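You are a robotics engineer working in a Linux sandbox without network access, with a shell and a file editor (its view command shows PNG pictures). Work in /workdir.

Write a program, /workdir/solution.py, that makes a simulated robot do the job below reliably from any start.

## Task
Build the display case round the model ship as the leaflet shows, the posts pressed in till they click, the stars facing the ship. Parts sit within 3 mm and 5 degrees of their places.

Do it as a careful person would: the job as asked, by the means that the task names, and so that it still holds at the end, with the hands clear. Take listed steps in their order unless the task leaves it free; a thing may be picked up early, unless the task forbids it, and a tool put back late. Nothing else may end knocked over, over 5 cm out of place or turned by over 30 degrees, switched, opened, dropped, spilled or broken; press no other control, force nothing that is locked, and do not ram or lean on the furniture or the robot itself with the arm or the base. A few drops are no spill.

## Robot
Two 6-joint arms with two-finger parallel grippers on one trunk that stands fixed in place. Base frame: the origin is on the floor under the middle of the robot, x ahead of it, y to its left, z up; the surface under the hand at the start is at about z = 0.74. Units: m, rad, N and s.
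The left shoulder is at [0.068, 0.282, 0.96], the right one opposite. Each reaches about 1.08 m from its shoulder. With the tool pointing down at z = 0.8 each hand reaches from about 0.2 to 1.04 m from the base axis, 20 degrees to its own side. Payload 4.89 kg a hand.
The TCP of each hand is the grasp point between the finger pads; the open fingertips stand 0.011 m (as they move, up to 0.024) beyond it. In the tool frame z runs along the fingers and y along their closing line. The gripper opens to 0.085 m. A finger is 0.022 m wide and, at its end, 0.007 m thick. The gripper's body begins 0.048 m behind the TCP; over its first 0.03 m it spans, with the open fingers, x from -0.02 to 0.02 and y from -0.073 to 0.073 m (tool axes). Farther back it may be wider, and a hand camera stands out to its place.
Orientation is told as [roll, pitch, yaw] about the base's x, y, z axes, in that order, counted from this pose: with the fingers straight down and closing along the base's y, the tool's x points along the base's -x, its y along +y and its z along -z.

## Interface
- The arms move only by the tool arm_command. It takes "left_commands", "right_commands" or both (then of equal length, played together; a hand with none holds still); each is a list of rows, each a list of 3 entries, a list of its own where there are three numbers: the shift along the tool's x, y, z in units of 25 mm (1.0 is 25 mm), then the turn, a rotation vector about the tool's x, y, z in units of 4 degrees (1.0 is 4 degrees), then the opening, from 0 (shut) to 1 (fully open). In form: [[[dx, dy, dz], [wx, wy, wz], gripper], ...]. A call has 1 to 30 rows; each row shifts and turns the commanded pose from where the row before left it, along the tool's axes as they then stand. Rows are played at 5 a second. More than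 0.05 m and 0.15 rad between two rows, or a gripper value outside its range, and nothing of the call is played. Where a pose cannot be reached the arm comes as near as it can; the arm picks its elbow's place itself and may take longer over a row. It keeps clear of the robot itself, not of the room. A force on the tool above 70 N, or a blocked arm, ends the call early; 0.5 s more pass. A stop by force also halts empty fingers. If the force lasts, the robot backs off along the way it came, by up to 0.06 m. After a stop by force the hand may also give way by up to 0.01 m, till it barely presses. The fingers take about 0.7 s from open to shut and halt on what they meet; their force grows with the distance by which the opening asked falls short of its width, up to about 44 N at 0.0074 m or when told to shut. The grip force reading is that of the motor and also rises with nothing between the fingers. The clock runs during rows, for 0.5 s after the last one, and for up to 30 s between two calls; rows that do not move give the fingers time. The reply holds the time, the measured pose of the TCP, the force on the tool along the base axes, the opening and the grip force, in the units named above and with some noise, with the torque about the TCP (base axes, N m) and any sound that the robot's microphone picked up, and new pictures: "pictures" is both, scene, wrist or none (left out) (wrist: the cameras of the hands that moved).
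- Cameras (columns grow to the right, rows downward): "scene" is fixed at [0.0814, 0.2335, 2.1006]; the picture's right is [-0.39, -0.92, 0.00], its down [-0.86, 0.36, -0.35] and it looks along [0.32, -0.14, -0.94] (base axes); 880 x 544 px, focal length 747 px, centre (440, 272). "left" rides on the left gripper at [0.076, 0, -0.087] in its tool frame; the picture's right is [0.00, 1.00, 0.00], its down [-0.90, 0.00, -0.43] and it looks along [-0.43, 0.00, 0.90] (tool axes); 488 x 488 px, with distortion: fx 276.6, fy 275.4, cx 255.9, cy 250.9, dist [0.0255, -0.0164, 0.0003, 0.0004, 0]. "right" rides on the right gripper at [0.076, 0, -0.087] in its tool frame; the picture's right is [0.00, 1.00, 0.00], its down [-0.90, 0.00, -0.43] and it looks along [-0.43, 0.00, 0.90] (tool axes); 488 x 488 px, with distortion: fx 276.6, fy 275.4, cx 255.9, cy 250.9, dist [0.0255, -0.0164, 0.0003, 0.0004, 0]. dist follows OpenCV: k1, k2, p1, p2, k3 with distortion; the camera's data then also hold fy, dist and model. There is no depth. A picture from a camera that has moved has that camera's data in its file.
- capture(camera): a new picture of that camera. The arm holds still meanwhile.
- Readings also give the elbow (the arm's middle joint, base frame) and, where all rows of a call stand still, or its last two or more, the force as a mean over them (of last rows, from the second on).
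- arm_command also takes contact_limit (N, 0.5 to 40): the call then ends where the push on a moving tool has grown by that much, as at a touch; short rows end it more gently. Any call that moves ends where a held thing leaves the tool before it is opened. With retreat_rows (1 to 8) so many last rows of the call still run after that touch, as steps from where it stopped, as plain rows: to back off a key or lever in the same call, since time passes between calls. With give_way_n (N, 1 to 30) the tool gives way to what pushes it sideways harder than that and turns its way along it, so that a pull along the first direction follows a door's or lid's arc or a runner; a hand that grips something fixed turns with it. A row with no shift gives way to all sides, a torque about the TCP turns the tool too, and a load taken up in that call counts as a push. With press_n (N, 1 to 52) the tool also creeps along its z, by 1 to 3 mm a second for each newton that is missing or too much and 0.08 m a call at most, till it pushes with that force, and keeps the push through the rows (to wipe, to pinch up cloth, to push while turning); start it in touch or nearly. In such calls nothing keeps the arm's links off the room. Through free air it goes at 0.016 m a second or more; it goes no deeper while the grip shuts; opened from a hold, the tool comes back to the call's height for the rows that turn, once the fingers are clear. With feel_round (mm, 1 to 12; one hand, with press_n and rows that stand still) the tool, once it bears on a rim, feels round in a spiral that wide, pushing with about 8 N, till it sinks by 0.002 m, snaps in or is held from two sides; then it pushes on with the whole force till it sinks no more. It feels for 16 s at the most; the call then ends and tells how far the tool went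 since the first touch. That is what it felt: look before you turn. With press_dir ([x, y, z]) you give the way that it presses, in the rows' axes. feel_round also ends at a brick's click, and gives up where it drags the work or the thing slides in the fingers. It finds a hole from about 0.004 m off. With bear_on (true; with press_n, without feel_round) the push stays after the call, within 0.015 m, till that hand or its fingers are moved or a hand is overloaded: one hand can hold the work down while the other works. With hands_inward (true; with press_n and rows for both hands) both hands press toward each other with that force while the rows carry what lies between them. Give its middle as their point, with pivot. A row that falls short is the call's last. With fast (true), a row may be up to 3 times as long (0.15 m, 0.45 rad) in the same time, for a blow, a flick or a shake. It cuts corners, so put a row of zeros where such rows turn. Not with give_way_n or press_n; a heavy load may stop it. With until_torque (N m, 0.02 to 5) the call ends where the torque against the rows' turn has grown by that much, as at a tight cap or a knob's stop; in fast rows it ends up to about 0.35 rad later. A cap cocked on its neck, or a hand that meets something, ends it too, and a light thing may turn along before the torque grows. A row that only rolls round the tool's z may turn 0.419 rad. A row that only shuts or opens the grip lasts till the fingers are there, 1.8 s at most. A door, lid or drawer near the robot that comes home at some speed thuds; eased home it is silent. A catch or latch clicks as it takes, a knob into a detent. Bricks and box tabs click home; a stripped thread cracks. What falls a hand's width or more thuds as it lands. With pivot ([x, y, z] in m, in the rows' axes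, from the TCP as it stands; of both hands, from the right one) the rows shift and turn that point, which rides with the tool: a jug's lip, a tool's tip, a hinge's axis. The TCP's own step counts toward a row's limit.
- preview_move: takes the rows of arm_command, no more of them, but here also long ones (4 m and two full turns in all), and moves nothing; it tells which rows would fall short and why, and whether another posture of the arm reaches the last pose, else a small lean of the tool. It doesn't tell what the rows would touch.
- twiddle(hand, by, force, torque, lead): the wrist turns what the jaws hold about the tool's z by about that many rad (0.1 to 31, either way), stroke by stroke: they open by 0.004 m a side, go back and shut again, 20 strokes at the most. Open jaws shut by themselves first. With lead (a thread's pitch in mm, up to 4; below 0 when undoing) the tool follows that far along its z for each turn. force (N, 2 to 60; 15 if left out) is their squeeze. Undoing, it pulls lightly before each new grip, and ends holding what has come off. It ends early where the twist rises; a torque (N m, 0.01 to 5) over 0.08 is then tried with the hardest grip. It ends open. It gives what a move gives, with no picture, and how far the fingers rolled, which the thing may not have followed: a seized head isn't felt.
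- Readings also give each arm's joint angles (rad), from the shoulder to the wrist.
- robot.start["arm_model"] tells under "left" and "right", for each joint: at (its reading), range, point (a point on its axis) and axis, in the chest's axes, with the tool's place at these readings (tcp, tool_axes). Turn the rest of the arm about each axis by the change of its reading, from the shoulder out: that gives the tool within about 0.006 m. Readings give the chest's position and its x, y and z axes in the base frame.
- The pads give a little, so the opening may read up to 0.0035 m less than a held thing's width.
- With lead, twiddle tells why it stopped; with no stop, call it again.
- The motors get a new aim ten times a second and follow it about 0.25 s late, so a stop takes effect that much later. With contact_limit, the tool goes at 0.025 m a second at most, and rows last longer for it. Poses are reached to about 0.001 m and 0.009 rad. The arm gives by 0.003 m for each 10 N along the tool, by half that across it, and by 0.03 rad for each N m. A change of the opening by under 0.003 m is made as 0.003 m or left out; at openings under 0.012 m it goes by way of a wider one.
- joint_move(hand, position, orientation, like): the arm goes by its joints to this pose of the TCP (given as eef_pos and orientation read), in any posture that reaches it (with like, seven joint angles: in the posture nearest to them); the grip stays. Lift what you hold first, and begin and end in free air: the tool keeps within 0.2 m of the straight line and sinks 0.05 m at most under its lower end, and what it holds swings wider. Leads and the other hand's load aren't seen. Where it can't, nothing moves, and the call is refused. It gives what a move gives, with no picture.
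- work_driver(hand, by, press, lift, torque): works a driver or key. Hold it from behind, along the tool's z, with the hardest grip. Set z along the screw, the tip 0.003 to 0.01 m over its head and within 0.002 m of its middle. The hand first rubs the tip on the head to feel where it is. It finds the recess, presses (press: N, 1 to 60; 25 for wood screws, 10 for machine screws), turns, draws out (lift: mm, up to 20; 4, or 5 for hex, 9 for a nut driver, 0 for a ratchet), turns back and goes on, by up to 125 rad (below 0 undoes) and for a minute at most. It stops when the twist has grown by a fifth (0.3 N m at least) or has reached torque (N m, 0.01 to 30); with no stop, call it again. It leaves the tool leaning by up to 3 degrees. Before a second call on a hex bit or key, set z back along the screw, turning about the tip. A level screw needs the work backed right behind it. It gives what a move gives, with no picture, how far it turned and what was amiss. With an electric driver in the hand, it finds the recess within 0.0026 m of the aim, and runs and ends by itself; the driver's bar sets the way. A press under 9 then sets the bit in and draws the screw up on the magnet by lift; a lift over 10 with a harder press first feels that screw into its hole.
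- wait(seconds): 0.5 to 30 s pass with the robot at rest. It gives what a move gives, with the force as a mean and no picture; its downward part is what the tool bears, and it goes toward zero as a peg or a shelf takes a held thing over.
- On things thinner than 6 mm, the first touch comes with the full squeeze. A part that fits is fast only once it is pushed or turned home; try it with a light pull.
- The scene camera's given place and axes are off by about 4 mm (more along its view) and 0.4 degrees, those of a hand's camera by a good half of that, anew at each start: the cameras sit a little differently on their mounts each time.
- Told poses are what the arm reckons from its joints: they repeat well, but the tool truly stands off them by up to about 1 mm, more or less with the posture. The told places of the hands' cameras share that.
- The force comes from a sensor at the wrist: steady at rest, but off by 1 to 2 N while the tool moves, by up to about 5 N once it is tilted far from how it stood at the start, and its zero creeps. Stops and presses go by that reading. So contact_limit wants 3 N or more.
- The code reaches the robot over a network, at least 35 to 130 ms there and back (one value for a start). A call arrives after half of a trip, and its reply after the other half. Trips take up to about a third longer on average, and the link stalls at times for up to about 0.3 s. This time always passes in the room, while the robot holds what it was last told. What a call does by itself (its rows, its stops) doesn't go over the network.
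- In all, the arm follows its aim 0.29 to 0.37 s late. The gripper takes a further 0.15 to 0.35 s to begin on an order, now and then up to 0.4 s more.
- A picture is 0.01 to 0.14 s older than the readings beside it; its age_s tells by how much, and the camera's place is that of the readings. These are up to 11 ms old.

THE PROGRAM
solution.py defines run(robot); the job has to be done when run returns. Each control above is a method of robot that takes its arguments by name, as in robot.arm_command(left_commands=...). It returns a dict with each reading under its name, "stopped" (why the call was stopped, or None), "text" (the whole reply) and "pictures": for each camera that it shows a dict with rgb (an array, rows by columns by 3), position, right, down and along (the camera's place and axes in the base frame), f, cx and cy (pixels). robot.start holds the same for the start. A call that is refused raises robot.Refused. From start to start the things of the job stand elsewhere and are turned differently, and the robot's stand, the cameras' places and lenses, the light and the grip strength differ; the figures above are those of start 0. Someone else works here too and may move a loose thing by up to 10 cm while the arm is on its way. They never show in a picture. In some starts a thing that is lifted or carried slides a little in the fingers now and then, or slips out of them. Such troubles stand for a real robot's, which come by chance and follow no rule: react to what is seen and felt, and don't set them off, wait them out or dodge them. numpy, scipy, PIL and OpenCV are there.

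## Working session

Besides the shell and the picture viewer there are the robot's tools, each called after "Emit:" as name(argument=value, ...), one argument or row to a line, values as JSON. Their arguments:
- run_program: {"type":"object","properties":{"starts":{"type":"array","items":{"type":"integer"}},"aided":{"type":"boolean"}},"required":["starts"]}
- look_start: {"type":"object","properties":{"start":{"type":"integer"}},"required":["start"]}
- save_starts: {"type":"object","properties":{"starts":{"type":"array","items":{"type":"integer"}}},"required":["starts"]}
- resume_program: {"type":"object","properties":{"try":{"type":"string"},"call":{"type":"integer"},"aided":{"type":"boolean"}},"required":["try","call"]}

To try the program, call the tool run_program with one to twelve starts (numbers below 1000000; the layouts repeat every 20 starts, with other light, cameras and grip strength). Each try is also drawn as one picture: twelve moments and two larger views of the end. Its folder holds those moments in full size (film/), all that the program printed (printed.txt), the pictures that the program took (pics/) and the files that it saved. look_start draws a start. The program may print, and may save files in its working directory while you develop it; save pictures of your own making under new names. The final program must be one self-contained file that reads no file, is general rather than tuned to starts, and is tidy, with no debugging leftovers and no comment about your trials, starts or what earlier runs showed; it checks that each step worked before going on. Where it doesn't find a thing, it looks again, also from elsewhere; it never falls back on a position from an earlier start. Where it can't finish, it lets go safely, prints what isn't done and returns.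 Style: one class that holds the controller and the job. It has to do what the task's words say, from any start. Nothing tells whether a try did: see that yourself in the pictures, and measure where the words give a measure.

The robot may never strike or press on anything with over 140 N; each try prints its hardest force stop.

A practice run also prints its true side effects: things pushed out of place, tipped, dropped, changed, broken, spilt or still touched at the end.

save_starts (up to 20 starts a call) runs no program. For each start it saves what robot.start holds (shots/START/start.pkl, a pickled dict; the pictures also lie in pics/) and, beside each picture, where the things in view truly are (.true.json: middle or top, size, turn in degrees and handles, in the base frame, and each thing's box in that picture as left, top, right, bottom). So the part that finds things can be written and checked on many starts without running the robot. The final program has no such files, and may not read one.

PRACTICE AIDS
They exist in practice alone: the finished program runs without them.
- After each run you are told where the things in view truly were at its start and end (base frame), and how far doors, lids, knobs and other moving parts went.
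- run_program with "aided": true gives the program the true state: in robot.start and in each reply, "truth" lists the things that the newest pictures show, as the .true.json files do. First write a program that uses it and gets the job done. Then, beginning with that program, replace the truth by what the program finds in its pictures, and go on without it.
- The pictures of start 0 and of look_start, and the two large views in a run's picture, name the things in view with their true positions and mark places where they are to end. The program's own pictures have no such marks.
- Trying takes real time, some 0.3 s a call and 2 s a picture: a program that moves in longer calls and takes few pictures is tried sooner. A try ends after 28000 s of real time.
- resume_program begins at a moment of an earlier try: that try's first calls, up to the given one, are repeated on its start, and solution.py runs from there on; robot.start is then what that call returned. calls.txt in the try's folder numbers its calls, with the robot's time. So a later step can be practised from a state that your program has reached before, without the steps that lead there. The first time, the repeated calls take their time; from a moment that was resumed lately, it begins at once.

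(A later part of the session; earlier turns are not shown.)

```bash
cd /workdir; ls; ls dev dev/src; wc -l dev/src/*; cat dev/src/10_head.py
```

```text
dev
pics
runs
shots
solution.py
start0
dev:
base.py
e1.py
e2.py
e3.py
e4.py
e5.py
geo.py
models.py
refine.py
src
t1.py
t2.py
t3.py
t4.py
t5.py
tools.py
vis.py

dev/src:
10_head.py
20_see.py
30_move.py
  243 dev/src/10_head.py
  169 dev/src/20_see.py
  156 dev/src/30_move.py
  568 total
"""Builds the display case round the model ship: ship, posts, starry panel, clear panels, cover.

Things are found by laying edge models of them over the pictures. Each hand first fits its camera to its own
finger pads and to the plinth. Every part is looked at before it is taken and again over its place, is lowered
by touch, and is checked once it is let go. Poses are 4 x 4 matrices in m; the models are drawn in mm.
"""
import functools
import itertools

import cv2
import numpy as np
from numpy.linalg import inv, norm
from scipy.optimize import linear_sum_assignment
from scipy.spatial import ConvexHull
from scipy.spatial.transform import Rotation

MM, DEG = 0.001, np.pi / 180
HANDS = ('left', 'right')
DOWN = np.diag([-1.0, 1.0, -1.0, 1.0])  # the tool with its fingers down and its camera toward the robot
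STILL = [0.0, 0.0, 0.0]
TABLE = 0.74  # rough height; the hands measure it
HALF_WIDTH = 0.6  # the table stands in a corner: the arms stay within its width
LINK_RADIUS = 0.065
FULL_OPENING = 0.085
GIVE = 0.53 * MM  # how far the arm's aim sinks under the tool for each newton of push
GREENNESS = np.array([[-1.0], [2.0], [-1.0]])


def pose(x=0.0, y=0.0, z=0.0, yaw=0.0, pitch=0.0, roll=0.0):
    T = np.eye(4)
    T[:3, :3] = Rotation.from_euler('xyz', [roll, pitch, yaw]).as_matrix()
    T[:3, 3] = x, y, z
    return T


def step(twist):
    """The pose that a shift and a rotation vector make."""
    T = np.eye(4)
    T[:3, :3] = cv2.Rodrigues(np.array(twist[3:], float))[0]
    T[:3, 3] = twist[:3]
    return T


def twist_of(T):
    return np.r_[T[:3, 3], Rotation.from_matrix(T[:3, :3]).as_rotvec()]


def apply(T, points):
    return np.asarray(points) @ T[:3, :3].T + T[:3, 3]


def shifted(T, x=0.0, y=0.0, z=0.0):
    """The pose moved along the base's axes."""
    T = T.copy()
    T[:3, 3] += x, y, z
    return T


def at_height(T, z):
    return shifted(T, z=z - T[2, 3])


def yaw_of(T):
    return np.arctan2(T[1, 0], T[0, 0])


def lean_and_yaw(tool):
    """A tool's attitude as a level rotation vector (its lean) after a turn about the vertical."""
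    x, y, z, w = Rotation.from_matrix((tool @ DOWN)[:3, :3]).as_quat()
    yaw = 2 * np.arctan2(z * np.copysign(1, w), abs(w))
    return twist_of(tool @ DOWN @ pose(yaw=-yaw))[3:], yaw


def blend(a, b, share):
    """A tool pose between two others; it never turns through the back, where the wrist ends."""
    (lean_a, yaw_a), (lean_b, yaw_b) = lean_and_yaw(a), lean_and_yaw(b)
    place, lean = a[:3, 3] + share * (b - a)[:3, 3], lean_a + share * (lean_b - lean_a)
    return step(np.r_[place, lean]) @ pose(yaw=yaw_a + share * (yaw_b - yaw_a)) @ DOWN


def line(corners, stride, turn):
    """Tool poses along straight legs, at most stride (m) and turn (rad) apart; the first corner is left out."""
    poses = []
    for a, b in zip(corners, corners[1:]):
        (lean_a, yaw_a), (lean_b, yaw_b) = lean_and_yaw(a), lean_and_yaw(b)
        angle = abs(yaw_b - yaw_a) + norm(lean_b - lean_a)
        count = int(np.ceil(max(norm((b - a)[:3, 3]) / stride, angle / turn, 1e-6)))
        poses += [blend(a, b, (k + 1) / count) for k in range(count)]
    return poses


def box(x0, x1, y0, y1, z0, z1):
    return [(x, y, z) for x in (x0, x1) for y in (y0, y1) for z in (z0, z1)]


def prism(outline, y0, y1):
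    return [(x, y, z) for x, z in outline for y in (y0, y1)]


def slope(x0, x1, y0, y1, z0):
    return prism([(x0, z0), (x0, z0 + 1.7), (x1, z0 + 9.6), (x1, z0)], y0, y1)


def ring(x, y, z, radius, count):
    return [(x + radius * np.cos(a), y + radius * np.sin(a), z) for a in np.arange(count) * 2 * np.pi / count]


def oblong(half_x, half_y, z):
    return [(half_x * a, half_y * b, z) for a, b in ((1, 1), (-1, 1), (-1, -1), (1, -1))]


def model(solids=(), clear=(), marks=(), piece=10, faint=12.0, channels=np.eye(3)):
    """Face planes and short edge pieces of convex solids, each given by its corners in mm.

    Clear solids hide nothing and show all their edges; marks are mere outlines. An edge counts as seen
    where the picture, mixed by channels, changes across it by about faint or more.
    """
    hulls, edges = [], []
    for corners, opaque in [(c, True) for c in solids] + [(c, False) for c in clear]:
        corners = np.unique(np.array(corners, float), axis=0)
        planes = np.unique(ConvexHull(corners).equations.round(5) + 0.0, axis=0)
        hulls.append(planes * [1, 1, 1, MM])
        on = np.abs(corners @ planes[:, :3].T + planes[:, 3]) < 0.02
        for i, j in itertools.combinations(range(len(planes)), 2):
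            ends = corners[on[:, i] & on[:, j]]
            if len(ends) == 2:
                edges.append((*ends, planes[i, :3] * opaque, planes[j, :3] * opaque))
    for outline in marks:
        outline = np.array(outline, float)
        edges += [(a, b, np.zeros(3), np.zeros(3)) for a, b in zip(outline, np.roll(outline, 1, 0))]
    pieces = []
    for a, b, n1, n2 in edges:
        count = int(np.ceil(norm(b - a) / piece))
        pieces += [((a + (b - a) * (k + 0.5) / count) * MM, (b - a) / count / 2 * MM, n1, n2) for k in range(count)]
    mid, half, n1, n2 = np.array(pieces).transpose(1, 0, 2)
    points = np.unique(np.r_[mid - half, mid + half].round(6), axis=0)
    return dict(hulls=hulls, opaque=hulls[:len(solids)], mid=mid, half=half, n1=n1, n2=n2, points=points,
                low=points.min(0), high=points.max(0), channels=channels / faint)


def fingertips(width):
    """How far the fingertips stand beyond the TCP at an opening, in m."""
    return (23.5 - 12.5 * min(max(width, 0) / FULL_OPENING, 1) ** 2.5) * MM


@functools.lru_cache(None)
def gripper_model(width_mm, whole):
    """Fingers, links and palm in the tool frame; whole adds the camera and the wrist."""
    half, tip = width_mm / 2, fingertips(width_mm * MM) / MM
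    solids = [box(-22, 22, -45, 45, -100, -46)]
    for s in (1, -1):
        solids.append(box(-11, 11, s * half, s * (half + 7), tip - 38, tip))
        solids.append(box(-8, 8, s * half, s * (half + 11), tip - 8, tip - 8)
                      + box(-12, 12, s * half, s * (half + 14), tip - 32, tip - 32))
        solids.append(box(-20, 20, s * half, s * (half + 24), tip - 33, tip - 33)
                      + box(-20, 20, s * min(half, 20), s * (50 + 0.6 * half), -75, -75))
    if whole:
        solids += [box(-60, 102, -38, 38, -125, -70), box(-50, 50, -50, 50, -250, -100)]
    return model(solids, piece=14)


CORNERS = ((1, 1), (-1, 1), (1, -1), (-1, -1))
RACKS = [pose(x * MM, 225 * MM) for x in (-75, -25, 25, 75)]
HOLDERS = [pose(-100 * MM, y * MM, 16 * MM) for y in (-165, -225, -285, -345)]
RAILS = pose(50 * MM, -250 * MM, 10 * MM)

PADS = model(marks=[[(11, s * y, z) for y, z in ((44.1, -26.7), (49.2, -26.7), (49.2, 7.2), (44.1, 7.2))]
                    for s in (1, -1)], piece=6, faint=6)
BOARD = model([box(x + s * 2.1, x + s * 10, 185, 265, 0, 23.5) for x in (-75, -25, 25, 75) for s in (1, -1)]
              + [box(-115, -85, y - 15, y + 15, 0, 16) for y in (-165, -225, -285, -345)]
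              + [box(-20, 120, y - 5, y + 5, 0, 9.6) for y in (-205, -295)], marks=[oblong(144, 414, 0)], piece=15)
SURROUNDS = model([box(-500, 500, -700, 700, -60, -9), box(-150, 150, -420, 420, -9, 0),
                   prism([(157, -9), (298, 256), (352, -9)], -212, 212)], piece=40)
PLINTH = model([box(-72, 72, -102, 102, -24, 0), box(-6, 6, -9, 9, 0, 18), box(-2.5, 2.5, -6, 6, 18, 27)])
PLINTH_RIM = model(marks=[oblong(72, 102, -1.5)], faint=6, channels=GREENNESS)
SHIP = model([slope(-56.3, -32.3, -8, 8, 0), box(-32.3, 39.7, -8, 8, 0, 9.6), slope(-32.3, -16.3, -8, 8, 9.6),
              box(-16.3, 23.7, -8, 8, 9.6, 19.2), box(23.7, 39.7, -8, 8, 9.6, 19.2),
              slope(-16.3, -0.3, -8, 8, 19.2), box(-0.3, 23.7, -8, 8, 19.2, 28.8)]
             + [slope(-24.3, -8.3, s * 24, s * 40, 0) for s in (1, -1)]
             + [box(-8.3, 39.7, s * 24, s * 40, 0, 9.6) for s in (1, -1)]
             + [box(-0.3, 23.7, s * 8, s * 32, 9.6, 12.8) for s in (1, -1)], piece=8)
SHIP_COLOURS = {'red': [(12, 0, 29), (-15, 32, 7), (-15, -32, 7)], 'blue': [(-8, 0, 25)],
                'white': [(-44, 0, 6), (-25, 0, 15), (32, 33, 10), (32, -33, 10)]}
POST = model([box(a * 1.6, a * 8, b * 1.6, b * 8, 0, 87.7) + box(a * 3.3, a * 8, b * 3.3, b * 8, 91, 91)
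              for a, b in CORNERS] + [box(-3, 3, -3, 3, 0, 88), box(-5, 5, -5, 5, -12, 0),
                                      box(-1.8, 1.8, -1.8, 1.8, 88, 95) + [(0, 0, 100)]])
STARRY_PANEL = model([box(-1.5, 1.5, -82, 82, 0, 90)], piece=15, faint=6)
LONG_PANEL = model(clear=[box(-1.5, 1.5, -82, 82, 0, 90)], piece=15, faint=4)
SHORT_PANEL = model(clear=[box(-1.5, 1.5, -52, 52, 0, 90)], piece=15, faint=4)
COVER = model([ring(0, 0, 4, 11.1, 16) + ring(0, 0, 25.3, 11.1, 16)], [box(-68, 68, -98, 98, 0, 3)],
              [ring(56 * a, 86 * b, 3, 2.9, 8) for a, b in CORNERS], piece=15, faint=4)

# Per kind: the tool's pose on the part, the part's width there, the opening to come with, how deep the part
# goes into its place, and how far over that place it may stop and still count as having gone in.
KINDS = {
    'ship': dict(grasp=pose(z=38.5 * MM) @ DOWN, width=0.016, opening=0.038, depth=0.009, slack=0.003),
    'post': dict(grasp=pose(z=81 * MM) @ DOWN, width=0.016, opening=0.038, depth=0.012, slack=0.005),
    'panel': dict(grasp=pose(z=86 * MM, yaw=-90 * DEG) @ DOWN, width=0.003, opening=0.023, depth=0.1, slack=0.025),
    'cover': dict(grasp=pose(z=30 * MM) @ DOWN, width=0.022, opening=0.047, depth=0.01, slack=0.004),
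}


def part(kind, shape, hand, x, y, z=0.0, yaw=0.0):
    return dict(KINDS[kind], kind=kind, shape=shape, hand=hand, place=pose(x * MM, y * MM, z * MM, yaw * DEG))


# The parts in the leaflet's order, with their places on the plinth (x to the back, y to the left).
PARTS = {
    'ship': part('ship', SHIP, 'left', 0, 0, 18, yaw=90),
    'back left post': part('post', POST, 'left', 56, 86),
    'front left post': part('post', POST, 'right', -56, 86),
    'back right post': part('post', POST, 'right', 56, -86),
    'front right post': part('post', POST, 'right', -56, -86),
    'starry panel': part('panel', STARRY_PANEL, 'left', 56, 0),
    'right panel': part('panel', SHORT_PANEL, 'left', 0, -86, yaw=90),
    'left panel': part('panel', SHORT_PANEL, 'left', 0, 86, yaw=90),
    'front panel': part('panel', LONG_PANEL, 'left', -56, 0),
    'cover': part('cover', COVER, 'right', 0, 0, 91),
}
POSTS = [name for name in PARTS if PARTS[name]['kind'] == 'post']
PANELS = [name for name in PARTS if PARTS[name]['kind'] == 'panel']
SHAPES = dict({name: p['shape'] for name, p in PARTS.items()}, board=BOARD, plinth=PLINTH)
PARKED = {'left': pose(0.42, 0.33, 1.03) @ DOWN, 'right': pose(0.42, -0.36, 1.03) @ DOWN}


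class CaseBuilder:
    """Drives the two arms and does the job. A step that fails raises RuntimeError and is tried again."""

    def __init__(self, robot):
        self.robot = robot
        self.reading = robot.start
        self.aim = {hand: self.tool(hand) for hand in HANDS}
        self.opening = dict.fromkeys(HANDS, FULL_OPENING)
        self.mount = {name: inv(self.carrier(name)) @ self.told_camera(picture)
                      for name, picture in robot.start['pictures'].items()}
        self.hand = 'left'  # the hand at work; the other one is parked
        self.held = None  # name of the part in that hand
        self.grasp = None  # that part's pose in the tool frame
        self.at = {}  # poses of the things found, but for the held one
        self.done = []
        self.clicked = False
        self.random = np.random.default_rng(0)
```

```bash
cd /workdir; cat dev/src/20_see.py; cat dev/src/30_move.py
```

```text
    # ----- Pictures and model fitting -----

    @staticmethod
    def told_camera(picture):
        T = np.eye(4)
        T[:3, :3] = Rotation.from_matrix(np.c_[picture['right'], picture['down'], picture['along']]).as_matrix()
        T[:3, 3] = picture['position']
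        return T

    def carrier(self, camera):
        return self.tool(camera) if camera in HANDS else np.eye(4)

    def view_of(self, camera, picture):
        view = dict(camera=camera, carrier=self.carrier(camera), rgb=picture['rgb'].astype(np.float32), screens=[],
                    focal=np.array([picture['f'], picture.get('fy', picture['f'])]),
                    centre=np.array([picture['cx'], picture['cy']]), dist=np.array(picture.get('dist', np.zeros(5))))
        if camera in HANDS:
            view['screens'].append((gripper_model(round(self.width(camera) / MM), False), view['carrier']))
        return view

    def look(self, camera=None):
        """A picture from the working hand once it has come to rest, or from another camera."""
        if camera:
            return self.view_of(camera, self.robot.capture(camera=camera)['pictures'][camera])
        self.command(self.rest(2), pictures='wrist')
        return self.view_of(self.hand, self.reading['pictures'].get(self.hand)
                            or self.robot.capture(camera=self.hand)['pictures'][self.hand])

    def camera(self, view):
        return view['carrier'] @ self.mount[view['camera']]

    @staticmethod
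    def pixels(view, local):
        depth = np.maximum(local[..., 2], 0.005)
        x, y = np.clip(local[..., 0] / depth, -1.5, 1.5), np.clip(local[..., 1] / depth, -1.5, 1.5)
        k1, k2, p1, p2, k3 = view['dist']
        r2 = x * x + y * y
        gain = 1 + r2 * (k1 + r2 * (k2 + r2 * k3))
        bent = np.stack([x * gain + 2 * p1 * x * y + p2 * (r2 + 2 * x * x),
                         y * gain + p1 * (r2 + 2 * y * y) + 2 * p2 * x * y], -1)
        return bent * view['focal'] + view['centre']

    def project(self, view, points):
        return self.pixels(view, apply(inv(self.camera(view)), points))

    def sample(self, view, image, points):
        """The values of an image made from the view at points of the room; zero outside it."""
        uv = np.rint(self.project(view, points)).astype(int) + 1
        padded = np.pad(image, [(1, 1), (1, 1)] + [(0, 0)] * (image.ndim - 2))
        return padded[np.clip(uv[..., 1], 0, len(padded) - 1), np.clip(uv[..., 0], 0, padded.shape[1] - 1)]

    def in_sight(self, view, points, screens=()):
        """Which points are inside the picture and behind none of the screens (model, pose)."""
        uv = self.project(view, points)
        free = np.all((uv > 3) & (uv < np.array(view['rgb'].shape[1::-1]) - 4), axis=-1)
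        eye = self.camera(view)[:3, 3]
        for shape, T in [*view['screens'], *screens]:
            local, local_eye = apply(inv(T), points[free]), apply(inv(T), eye)
            open_way = np.ones(len(local), bool)
            for planes in shape['opaque']:
                near, far = planes[:, :3] @ local.T + planes[:, 3:], planes[:, :3] @ local_eye[:, None] + planes[:, 3:]
                cross = near / np.where(near == far, 1e-9, near - far)
                enter = np.where(near > 0, np.where(far < 0, cross, 2), 0).max(0)
                leave = np.where((far > 0) & (near <= 0), cross, 1).min(0)
                open_way &= enter >= leave
            free[free] = open_way
        return free

    def edges(self, view, shape, T, screens, pivot, reach):
        """A model's visible edge pieces: how sharply the picture changes across each, within reach pixels,
        and how far each moves in the picture as the model moves about the pivot or the camera on its mount."""
        camera = self.camera(view)
        to_eye = apply(inv(T), camera[:3, 3]) - shape['mid']
        to_eye /= norm(to_eye, axis=1, keepdims=True)
        n1, n2 = shape['n1'], shape['n2']
        face1, face2 = (to_eye * n1).sum(1) >= 0, (to_eye * n2).sum(1) >= 0
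        keep = np.where((n1 * n2).sum(1) > 0.85, face1 != face2, face1 | face2)
        probe = shape['mid'] + 0.15 * MM * (n1 + n2) + 0.5 * MM * to_eye
        probes = apply(T, probe[keep] + np.array([0.8, 0, -0.8])[:, None, None] * shape['half'][keep])
        keep[keep] = self.in_sight(view, probes, [(shape, T), *screens]).all(0)
        local = apply(inv(camera) @ T, shape['mid'][keep])
        along = shape['half'][keep] @ (inv(camera) @ T)[:3, :3].T
        tangent = (self.pixels(view, local + along) - self.pixels(view, local - along)) / 2
        length = norm(tangent, axis=1)
        local, tangent, length = (a[length > 0.8] for a in (local, tangent, length))
        if not len(local):
            return None
        uv, normal = self.pixels(view, local), tangent[:, ::-1] * [1, -1] / length[:, None]
        grid = (uv[:, None, None] + np.linspace(-0.8, 0.8, 7)[:, None, None] * tangent[:, None, None]
                + np.arange(-reach - 1, reach + 1.1, 0.5)[:, None] * normal[:, None, None])
        colour = cv2.remap(view['rgb'], grid.reshape(len(uv), -1, 2).astype(np.float32), None, cv2.INTER_LINEAR,
                           borderMode=cv2.BORDER_REPLICATE).reshape(len(uv), 7, -1, 3).mean(1)
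        change = (colour[:, 4:] + colour[:, 3:-1] - colour[:, 1:-3] - colour[:, :-4]) / 2
        pull = np.stack([((self.pixels(view, local + 1e-5 * e) - uv) * normal).sum(1) / 1e-5 for e in np.eye(3)], 1)
        to_pivot = inv(pivot) @ camera
        arm, turned = apply(to_pivot, local), pull @ to_pivot[:3, :3].T
        return dict(sharp=norm(change @ shape['channels'], axis=-1), weight=np.minimum(length / 4, 1),
                    moves=np.c_[turned, np.cross(arm, turned), -pull, -np.cross(local, pull)], uv=uv, tangent=tangent)

    def gather(self, views, shapes, T, screens, pivot, reach, with_pads=False):
        found = [self.edges(view, shape, T @ within, screens, pivot, reach)
                 for view in views for shape, within in shapes]
        for view in views if with_pads else ():
            pads = self.edges(dict(view, screens=[]), PADS, view['carrier'], [], pivot, reach)
            found.append(dict(pads, moves=pads['moves'] * np.repeat([0, 1], 6)))
        found = [e for e in found if e]
        return {key: np.concatenate([e[key] for e in found]) for key in found[0]} if found else None

    @staticmethod
    def peaks(sharp, width):
        """Offset (pixels) and height of the likeliest edge in each profile."""
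        left, here, right = sharp[:, :-2], sharp[:, 1:-1], sharp[:, 2:]
        offset = (np.arange(here.shape[1]) - here.shape[1] // 2
                  + 0.5 * (right - left) / np.maximum(2 * here - left - right, 1e-6)) / 2
        merit = np.where((here >= left) & (here > right), np.sqrt(here) * np.exp(-0.5 * (offset / width) ** 2), 0)
        best = np.arange(len(sharp)), merit.argmax(1)
        return np.where(merit[best] > 0, offset[best], 9), np.where(merit[best] > 0, here[best], 0)

    def support(self, shapes, T, views, screens):
        """The share of a model's visible edges that the pictures bear out."""
        e = self.gather(views, shapes, T, screens, T, 12)
        if e is None:
            return 0.0
        miss, height = self.peaks(e['sharp'], 1.0)
        grain = np.quantile(e['sharp'], 0.25)
        return e['weight'] @ ((np.abs(miss) < 1.1) & (height > max(0.5, 2.8 * grain))) / (e['weight'].sum() + 2)

    def fit(self, shapes, guess, views, spread, screens=(), pivot=None, mount_spread=(0,) * 6):
        """Moves a group of models [(model, pose in the group)] till their edges lie on those of the pictures.

        spread tells how far the guess may be off, in mm along and degrees about the pivot's axes; with
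        mount_spread the camera's mount is fitted too. Returns the pose and its support.
        """
        sigma = np.r_[spread, mount_spread] * np.tile(np.repeat([MM, DEG], 3), 2)
        offset = np.eye(4) if pivot is None else inv(guess) @ pivot
        T, state = guess, np.zeros(12)
        for scales, width in (((1, 0.5, 0.25, 0.1), 0), ((0.5, 0.2, 0.08), 0), ((), 1.5), ((), 1), ((), 0.7), ((), 0.7)):
            e = self.gather(views, shapes, T, screens, T @ offset, 24 if scales else 4, any(mount_spread))
            if e is None:
                return guess, 0.0
            moves, change = e['moves'] * sigma, np.zeros(12)
            merit = e['sharp'] / (e['sharp'] + 1) * e['weight'][:, None] / e['weight'].sum()
            for scale in scales:
                trials = change + np.r_[np.zeros((1, 12)), self.random.normal(0, scale, (500, 12))] * (sigma > 0)
                columns = np.clip(np.rint(2 * trials @ moves.T + 48), 0, 96).astype(int)
                score = merit[np.arange(len(merit)), columns].sum(1) - 0.004 * ((state + trials) ** 2).sum(1)
                change = trials[score.argmax()]
            if width:
                miss, height = self.peaks(e['sharp'], width)
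                trust = 2 * e['weight'] * height ** 2 / (height ** 2 + 1)
                for _ in range(5):
                    w = trust / (1 + ((miss - moves @ change) / (0.6 * width)) ** 2) ** 2
                    change = np.linalg.solve(moves.T * w @ moves + np.eye(12), moves.T @ (w * miss) - state)
            state += change
            T = T @ offset @ step((change * sigma)[:6]) @ inv(offset)
            self.mount[views[0]['camera']] = self.mount[views[0]['camera']] @ step((change * sigma)[6:])
        return T, self.support(shapes, T, views, screens)

    def things(self, *leave_out):
        """(model, pose) of all that has been found and isn't in the hand."""
        return [(SHAPES[name], T) for name, T in self.at.items() if name not in leave_out]

    def screens(self, *leave_out):
        held = self.held and self.held not in leave_out
        return self.things(*leave_out) + ([(SHAPES[self.held], self.held_pose())] if held else [])

    def fit_thing(self, name, guess, views, spread, pivot=None):
        return self.fit([(SHAPES[name], np.eye(4))], guess, views, spread, self.screens(name), pivot)

    # ----- Arms -----

    def tool(self, hand=None):
        hand = hand or self.hand
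        roll, pitch, yaw = self.reading[hand + '_orientation']
        return pose(*self.reading[hand + '_eef_pos'], yaw, pitch, roll) @ DOWN

    def width(self, hand=None):
        return self.reading[(hand or self.hand) + '_grip_width']

    def held_pose(self):
        return self.tool() @ self.grasp

    def rest(self, count):
        return [[STILL, STILL, self.opening[self.hand] / FULL_OPENING]] * count

    def command(self, rows, **options):
        """Plays rows on the working hand; tells whether a touch ended them. Notes clicks and slips."""
        self.reading = self.robot.arm_command(**{self.hand + '_commands': rows}, **options)
        stopped = self.reading['stopped']
        self.clicked |= any(sound in str(self.reading.get('heard')) for sound in ('snap', 'click'))
        if stopped:
            self.aim[self.hand] = self.tool()
        if self.held and self.width() < PARTS[self.held]['width'] / 2:
            name, self.at[self.held], self.held = self.held, self.held_pose(), None
            self.lost.add(name)
            raise RuntimeError(f'the {name} slipped out of the fingers')
        if stopped and not options.keys() & {'contact_limit', 'press_n'}:
            raise RuntimeError(stopped)
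        return bool(stopped)

    def move(self, *corners, stride=0.035, touch=None):
        """Goes through tool poses in straight legs; with touch (N) it stops at a contact and tells so."""
        poses = [self.aim[self.hand]] + line([self.aim[self.hand], *corners], stride, 0.12)
        steps = [twist_of(inv(a) @ b) for a, b in zip(poses, poses[1:])]
        rows = [[(s[:3] / 0.025).tolist(), (s[3:] / (4 * DEG)).tolist(), self.rest(1)[0][2]] for s in steps]
        rows += self.rest(0 if touch else 1)
        for k in range(0, len(rows), 30):
            if self.command(rows[k:k + 30], **({'contact_limit': touch} if touch else {})):
                return True
        self.aim[self.hand] = corners[-1]
        if norm((self.tool() - corners[-1])[:3, 3]) > 0.008:
            self.aim[self.hand] = self.tool()
            raise RuntimeError('the arm fell short')
        return False

    def settle_on(self, goal, point):
        """Goes to a tool pose and trims it till a point of the tool frame stands where it should."""
        self.move(goal, stride=0.012)
        for _ in range(3):
            miss = apply(goal, point) - apply(self.tool(), point)
            if norm(miss[:2]) < 0.5 * MM:
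                break
            self.move(shifted(self.aim[self.hand], *0.7 * miss))

    def rise(self, height, **options):
        return self.move(shifted(self.aim[self.hand], z=height), **options)

    def set_opening(self, width):
        if width != self.opening[self.hand]:
            self.opening[self.hand] = width
            self.command(self.rest(1))

    def press(self, force, rows=4, **options):
        """Pushes down with a force and keeps the push."""
        aim = self.aim[self.hand]
        self.command(self.rest(rows), press_n=force, press_dir=(-self.tool()[2, :3]).tolist(), **options)
        push = max(self.reading[self.hand + '_wrist_force'][2], 0)
        self.aim[self.hand] = at_height(self.tool() if options else aim, self.tool()[2, 3] - GIVE * push)

    def ease(self):
        """Takes the push off without lifting."""
        self.move(at_height(self.aim[self.hand], self.tool()[2, 3] - 0.7 * MM))

    def chain(self, hand, angles):
        """The joints' points and axes and the tool's pose at some joint angles."""
        arm, T = self.robot.start['arm_model'][hand], np.eye(4)
        T[:3] = np.c_[np.transpose(self.robot.start['chest axes']), self.robot.start['chest position']]
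        points, axes = [], []
        for point, axis, angle in zip(np.array(arm['point']), np.array(arm['axis']), angles - np.array(arm['at'])):
            points.append(apply(T, point))
            axes.append(T[:3, :3] @ axis)
            turn = step(np.r_[STILL, axis * angle])
            T = T @ shifted(turn, *point - turn[:3, :3] @ point)
        home = np.eye(4)
        home[:3] = np.c_[np.transpose(arm['tool_axes']), arm['tcp']]
        return np.array(points), np.array(axes), T @ home

    def in_reach(self, hand, corners, check_way=True):
        """Whether the arm can go through tool poses within its joints' ranges and the table's width."""
        angles = np.array(self.reading[hand + '_joint angles'], float)
        low, high = np.array(self.robot.start['arm_model'][hand]['range']).T
        moving = high > low
        for corner, start in zip(corners, [self.aim[hand], *corners]):
            way = line([start, corner], 0.08, 0.4)
            for T in way:
                for _ in range(8):
                    points, axes, tool = self.chain(hand, angles)
                    miss = np.r_[(T - tool)[:3, 3], twist_of(T @ inv(tool))[3:]]
                    if norm(miss) < 1e-3:
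                        break
                    J = np.r_[np.cross(axes, tool[:3, 3] - points).T, axes.T]
                    angles += np.clip(J.T @ np.linalg.solve(J @ J.T + 1e-4 * np.eye(6), miss), -0.4, 0.4)
                if check_way or T is way[-1]:
                    spare = np.minimum(angles - low, high - angles)[moving].min()
                    if norm(miss) > 1e-3 or spare < 0.1 or points[3:, 1].max() > HALF_WIDTH - LINK_RADIUS:
                        return False
        return True

    @staticmethod
    def gap(shape_a, T_a, shape_b, T_b):
        """About how far two models are apart; below zero they overlap."""
        least = 1.0
        for solid, other, T in ((shape_a, shape_b, inv(T_a) @ T_b), (shape_b, shape_a, inv(T_b) @ T_a)):
            points = apply(T, other['points'])
            points = points[np.all((points > solid['low'] - 0.03) & (points < solid['high'] + 0.03), axis=1)]
            for planes in solid['hulls'] if len(points) else ():
                least = min(least, (planes[:, :3] @ points.T + planes[:, 3:]).max(0).min())
        return least

    def is_clear(self, tools, width, margin, load=(), leave_out=()):
        """Whether the hand at this opening, with a load [(model, pose in the tool)], keeps off all things."""
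        obstacles = self.things(*leave_out) + ([(SURROUNDS, self.at['board'])] if 'board' in self.at else [])
        moving = [(gripper_model(round(width / MM), True), np.eye(4)), *load]
        return all(self.gap(shape, tool @ within, *obstacle) > margin
                   for tool in tools for shape, within in moving for obstacle in obstacles)

    def travel(self, goal, detours=((),)):
        """Goes up, across at the lowest height that is clear of all things, and down to the goal.

        detours are lists of places on the board that the way across may lead through.
        """
        start = self.aim[self.hand]
        width = PARTS[self.held]['width'] if self.held else self.opening[self.hand]
        sag = inv(start) @ shifted(start, z=-0.012)
        load = [(SHAPES[self.held], T @ self.grasp) for T in (np.eye(4), sag)] if self.held else []
        lowest, highest = sorted((start[2, 3], goal[2, 3]))
        for z, via in itertools.product(np.r_[np.arange(lowest, highest, 0.02), np.arange(highest, 1.2, 0.012)], detours):
            places = [start[:3, 3], *(apply(self.at['board'], p) for p in via), goal[:3, 3]]
            covered = np.cumsum(norm(np.diff(places, axis=0)[:, :2], axis=1)) + 1e-9
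            across = [at_height(start, z)]
            for place, share in zip(places[1:], covered / covered[-1]):
                T = blend(start, goal, share)
                across.append(at_height(shifted(T, *place - T[:3, 3]), z))
            if not self.held and z < highest:
                continue
            if self.is_clear(line(across, 0.016, 0.15), width, 0.01, load) and self.in_reach(self.hand, across + [goal]):
                self.move(*across, goal)
                return
        raise RuntimeError('no clear way')

    def use(self, hand):
        if hand != self.hand:
            self.travel(PARKED[self.hand])
            self.hand = hand
```

```bash
cd /workdir; cat dev/e5.py
```

```text
import numpy as np, cv2, pickle
from scipy.spatial.transform import Rotation as Rot
R0=np.diag([-1.,1.,-1.]); Z=[0.,0.,0.]
def ori(roll=0,pitch=0,yaw=0): return Rot.from_euler('xyz',np.radians([roll,pitch,yaw])).as_matrix()@R0
def rvec(R): return Rot.from_matrix(R).as_rotvec()
class Lost(Exception): pass
class C:
    def __init__(s,r):
        s.r=r; s.last=r.start; s.aim={h:s.pose(h) for h in('left','right')}; s.g={'left':1,'right':1}; s.things={}; s.held=None; s.rel=None; s.k=0; s.note(r.start)
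    def pose(s,h): return np.array(s.last[h+'_eef_pos']),Rot.from_euler('xyz',s.last[h+'_orientation']).as_matrix()@R0
    def note(s,r):
        for t in r.get('truth',[]):
            n=t['name']; L=s.things.setdefault(n,[]); mx={'corner post':4,'short clear panel':2}.get(n,1)
            if len(L)<mx and all(np.linalg.norm(np.subtract(o['centre'],t['centre']))>0.02 for o in L): L.append(dict(t))
        for n,L in s.things.items():
            new=[t for t in r.get('truth',[]) if t['name']==n]; free=list(range(len(L)))
            pairs=sorted((np.linalg.norm(np.subtract(o['centre'],t['centre'])),i,j) for i,o in enumerate(L) for j,t in enumerate(new)); used=set()
            for d,i,j in pairs:
                if i not in free or j in used: continue
                free.remove(i); used.add(j); o=L[i]; t=new[j]
                if s.held and o is s.held[1]:
                    if 't' in r:
                        h=s.held[0]; p,R=s.pose(h); rel=np.r_[R.T@(np.array(t['centre'])-p)*1000,(t['yaw']-np.degrees(s.last[h+'_orientation'][2])+180)%360-180,t['tilt']]
                        if s.rel is None: s.rel=rel; print('  hold',n,np.round(rel,1))
                        elif np.abs(rel-s.rel).max()>1.6: print('  **SLIDE',s.k,r['t'],n,np.round(rel-s.rel,1),'z',p[2],r[h+'_grip_width']); s.rel=rel
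                elif d>0.0015 or abs(o['yaw']-t['yaw'])>0.5: print('  *moved',s.k,s.last['t'],n,o['centre'],o['yaw'],'->',t['centre'],t['yaw'],t['tilt'])
                o.update(t)
    def cmd(s,h,rows,**kw):
        s.last=s.r.arm_command(**{h+'_commands':rows},**kw); s.k+=1; s.note(s.last)
        if s.last.get('heard'): print('  heard',s.k,s.last['t'],s.last['heard'])
        if s.last['stopped'] and 'as was asked' not in s.last['stopped']:
            print('  **STOP',s.k,s.last['t'],s.last['stopped'],s.pose(h)[0],s.last[h+'_grip_width'])
            s.aim[h]=s.pose(h)
            raise Lost()
    def go(s,h,p,R=None,step=0.04,g=None,hold=0,**kw):
        p=np.array(p,float); p0,Ra=s.aim[h]; R=Ra if R is None else R
        if g is not None: s.g[h]=g
        rv=rvec(Ra.T@R); n=int(max(1,np.ceil(np.linalg.norm(p-p0)/step),np.ceil(np.linalg.norm(rv)/0.13))); rows=[];Rc=Ra
        for i in range(n):
            rows.append([(Rc.T@(p-p0)/n/0.025).tolist(),(np.degrees(rv/n)/4).tolist(),float(s.g[h])]); Rc=Rc@Rot.from_rotvec(rv/n).as_matrix()
        rows+=[[Z,Z,float(s.g[h])]]*hold
        for i in range(0,len(rows),30):
            s.cmd(h,rows[i:i+30],**kw)
            if s.last['stopped']: break
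        s.aim[h]=(p,R)
        if s.last['stopped'] or np.linalg.norm(s.pose(h)[0]-p)>0.002:
            if not s.last['stopped']: print('  off',np.round((s.pose(h)[0]-p)*1000,1),s.last[h+'_wrist_force'])
            s.aim[h]=s.pose(h)
    def rel_(s,h,d,**kw): s.go(h,s.aim[h][0]+d,**kw)
    def grip(s,h,g): s.g[h]=g; s.cmd(h,[[Z,Z,float(g)]])
    def servo(s,h,p,R,pt=np.zeros(3)):
        for i in range(3):
            pm,Rm=s.pose(h); dp=np.array(p)-(pm+Rm@pt)
            if np.linalg.norm(dp[:2])<0.0005: break
            s.rel_(h,0.7*dp)
    def press(s,h,f,n=5):
        s.cmd(h,[[Z,Z,0.]]*n,press_n=f); F=s.last[h+'_wrist_force']; p,R=s.pose(h); s.aim[h]=(p-[0,0,F[2]*0.00053],R)
        print('  press',f,p,F,s.last[h+'_wrist_torque'])
    def snap(s,cam,name):
        r=s.r.capture(camera=cam); s.k+=1; s.note(r); d=dict(r['pictures'][cam]); d['truth']=[dict(t) for L in s.things.values() for t in L]; d['last']={k:v for k,v in s.last.items() if k!='pictures'}
        pickle.dump(d,open(name+'.pkl','wb'))
    def take(s,h,o): s.grip(h,0); s.held=(h,o); s.rel=None; s.note(s.last); print('  grip',s.last[h+'_grip_width'],s.last[h+'_gripper_force'])
    def let(s,h,g):
        o=s.held[1]; s.grip(h,g); s.held=None; print('  PLACED',o['name'],o['centre'],o['yaw'],o['tilt'],'tcp',s.pose(h)[0])
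def run(robot):
    c=C(robot); R=ori(); up=np.array([0,0,1.])
    park={'left':[0.42,0.33,1.03],'right':[0.42,-0.36,1.03]}
    c.go('left',park['left']); c.go('right',park['right']); c.snap('scene','scene0')
    def plinth():
        t=c.things['black plinth'][0]; P=np.array(t['centre']); P[2]=0.7725; a=t['yaw']+90
        return P,a,Rot.from_euler('z',a,degrees=True).as_matrix()
    P0=plinth()[0]
    def guarded(f,h):
        try: f()
        except Lost:
            o=c.held and c.held[1]; c.held=None
            c.last=robot.wait(seconds=1); c.k+=1; c.note(c.last); c.snap(h,f'lost{c.k}'); c.snap('scene',f'lostscene{c.k}'); print('  LOST',o)
            p=c.pose(h)[0]; c.go(h,[p[0],p[1],max(p[2],0.97)],g=0.4)
    for h in ('right','left'):
        for i,(d,ro,pi,ya) in enumerate([([0,0,0.16],0,0,0),([0,0,0.11],0,0,70),([0,0,0.11],0,0,-70),([0,0,0.075],0,0,0)]):
            c.go(h,P0+d,ori(ro,pi,ya),hold=2); c.snap(h,f'cal_{h}{i}')
        if h=='right': c.go(h,P0+0.2*up); c.go(h,park[h],R)
    h='left'; c.go(h,P0+0.17*up)
    def ship():
        o=c.things['model ship'][0]
        for it in range(3):
            t=dict(o); a=np.radians(t['yaw']); d=np.array([np.cos(a),np.sin(a),0]); g=np.array(t['centre'])-0.009*d; g[2]+=0.0235
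            y=(t['yaw']+360)%360-180; fin=90
            if abs(y)>135: y=t['yaw']; fin=-90
            Rs=ori(0,0,y); c.go(h,[g[0],g[1],0.93],ori(0,0,y/2),g=0.45); c.go(h,g+0.11*up,Rs,hold=2); c.snap(h,f'ship_hi{it}')
            if np.linalg.norm(np.subtract(t['centre'],o['centre']))>0.002: continue
            c.go(h,g+0.035*up,Rs,hold=2); c.snap(h,f'ship_lo{it}')
            if np.linalg.norm(np.subtract(t['centre'],o['centre']))<0.002: break
        c.go(h,g+0.008*up); c.go(h,g,step=0.005,contact_limit=5); c.take(h,o); c.snap(h,'ship_held0')
        c.rel_(h,0.03*up); c.go(h,[g[0],g[1],0.90]); P,a,Rp=plinth(); Rs=ori(0,0,fin+a); p=P+(0.018+0.0385)*up
        c.go(h,[(g[0]+p[0])/2,(g[1]+p[1])/2,0.90],ori(0,0,(y+fin)/2)); c.go(h,[p[0],p[1],0.90],Rs); c.go(h,p+0.035*up,hold=2); c.snap(h,'ship_over')
        pm,Rm=c.pose(h); a=np.radians(o['yaw']); pt=Rm.T@(np.array(o['centre'])-0.009*np.array([np.cos(a),np.sin(a),0])-0.015*up-pm)
        c.go(h,P+0.03*up-Rs@pt); c.servo(h,P+0.03*up,Rs,pt)
        c.rel_(h,-0.02*up,step=0.003,contact_limit=5); c.press(h,8,8); c.rel_(h,0.003*up); c.let(h,0.45); c.go(h,p+0.1*up); c.snap(h,'ship_done')
    guarded(ship,h)
    posts=sorted(c.things['corner post'],key=lambda t:-t['centre'][1])
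    for k,(sx,sy) in enumerate([(1,1),(-1,1),(1,-1),(-1,-1)]):
        hn='left' if k==0 else 'right'
        if hn!=h: c.go(h,park[h],R); h=hn
        def post():
            o=posts[k]; g=np.array(o['centre']); g[2]=0.845
            c.go(h,[g[0],g[1],0.93],R,g=0.45); c.go(h,g+0.045*up,hold=2); c.snap(h,f'post_pre{k}'); g=np.array(o['centre']); g[2]=0.845
            c.go(h,g); c.servo(h,g,R); c.take(h,o); c.snap(h,f'post_held{k}')
            c.rel_(h,0.02*up,step=0.01); c.go(h,g+0.13*up)
            P,a,Rp=plinth(); s=P+Rp@[sx*0.056,sy*0.086,0]; Rs=ori(0,0,a)
            c.go(h,[s[0],s[1],0.975],Rs); c.go(h,s+0.123*up,hold=2); c.snap(h,f'post_over{k}')
            P,a,Rp=plinth(); s=P+Rp@[sx*0.056,sy*0.086,0]; pt=np.array([0,0,0.093])
            if o['tilt']>1: print('  tilted, skipping'); c.go(h,[0.42,-0.1*k,0.95]); c.go(h,[0.42,-0.1*k,0.84],step=0.01,contact_limit=4); c.let(h,0.6); c.rel_(h,0.13*up); return
            c.go(h,s+0.096*up); c.servo(h,s+0.003*up,Rs,pt)
            c.rel_(h,-0.016*up,step=0.003,contact_limit=6)
            for f in (8,14,20,28,36,45):
                c.press(h,f,8 if f==8 else 4)
                if c.last.get('heard') or (f==8 and c.pose(h)[0][2]>0.86): break
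            c.rel_(h,(c.pose(h)[0][2]-c.aim[h][0][2]-0.001)*up); c.let(h,0.45); c.go(h,s+0.17*up)
        guarded(post,h)
    c.snap(h,'posts_done'); c.go(h,park[h],R); h='left'
    shorts=sorted(c.things['short clear panel'],key=lambda t:-t['centre'][0])
    for k,(o,tx,ty,yaw) in enumerate([(c.things['starry panel'][0],0.056,0,-90),(shorts[0],0,-0.086,0),(shorts[1],0,0.086,0),(c.things['long clear panel'][0],-0.056,0,-90)]):
        def panel():
            g=np.array(o['centre']); g[2]=0.835; Rg=ori(0,0,-90)
            c.go(h,g+0.12*up,Rg,g=0.27); c.go(h,g+0.045*up,hold=2); c.snap(h,f'panel_pre{k}'); g=np.array(o['centre']); g[2]=0.835
            c.go(h,g); c.servo(h,g,Rg); c.take(h,o); c.snap(h,f'panel_held{k}')
            c.rel_(h,0.02*up,step=0.01); c.go(h,g+0.133*up)
            P,a,Rp=plinth(); Rg=ori(0,0,yaw+a); s=P+Rp@[tx,ty,0.091]; pt=np.array([0,0,0.086])
            c.go(h,[s[0],s[1],0.968],Rg,hold=2); c.snap(h,f'panel_over{k}')
            P,a,Rp=plinth(); s=P+Rp@[tx,ty,0.091]
            c.go(h,s+0.09*up,ori(0,0,yaw+a)); c.servo(h,s+0.004*up,Rg,pt)
            c.rel_(h,-0.1*up,step=0.004,contact_limit=5); print('  depth',c.pose(h)[0][2]-0.086-P[2],c.last[h+'_wrist_force'])
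            if c.pose(h)[0][2]-0.086-P[2]>0.002:
                c.press(h,6,25); c.rel_(h,0.003*up)
            c.let(h,0.27); c.go(h,s+0.09*up)
        guarded(panel,h)
    c.snap(h,'panels_done'); c.go(h,park[h],R); h='right'
    def cover():
        o=c.things['clear cover'][0]; g=np.array(o['centre']); g[2]=0.789; Rg=ori(0,0,o['yaw']+90)
        c.go(h,g+0.15*up,Rg,g=0.55); c.go(h,g+0.05*up,hold=2); c.snap(h,'cover_pre'); g=np.array(o['centre']); g[2]=0.789; Rg=ori(0,0,o['yaw']+90)
        c.go(h,g,Rg); c.servo(h,g,Rg); c.take(h,o); c.snap(h,'cover_held'); c.go(h,g+0.135*up)
        P,a,Rp=plinth(); s=P+0.121*up; Rg=ori(0,0,a)
        c.go(h,s+0.03*up,Rg,hold=2); c.snap(h,'cover_over'); c.go(h,s+0.013*up); c.servo(h,s+0.013*up,Rg)
        c.rel_(h,-0.02*up,step=0.003,contact_limit=5); print('  depth',c.pose(h)[0][2]-s[2]); c.press(h,5,8); c.rel_(h,0.002*up); c.let(h,0.55); c.go(h,s+0.07*up,hold=2); c.snap(h,'cover_done')
    guarded(cover,h); c.go(h,park[h],R); c.snap('scene','scene1')
```

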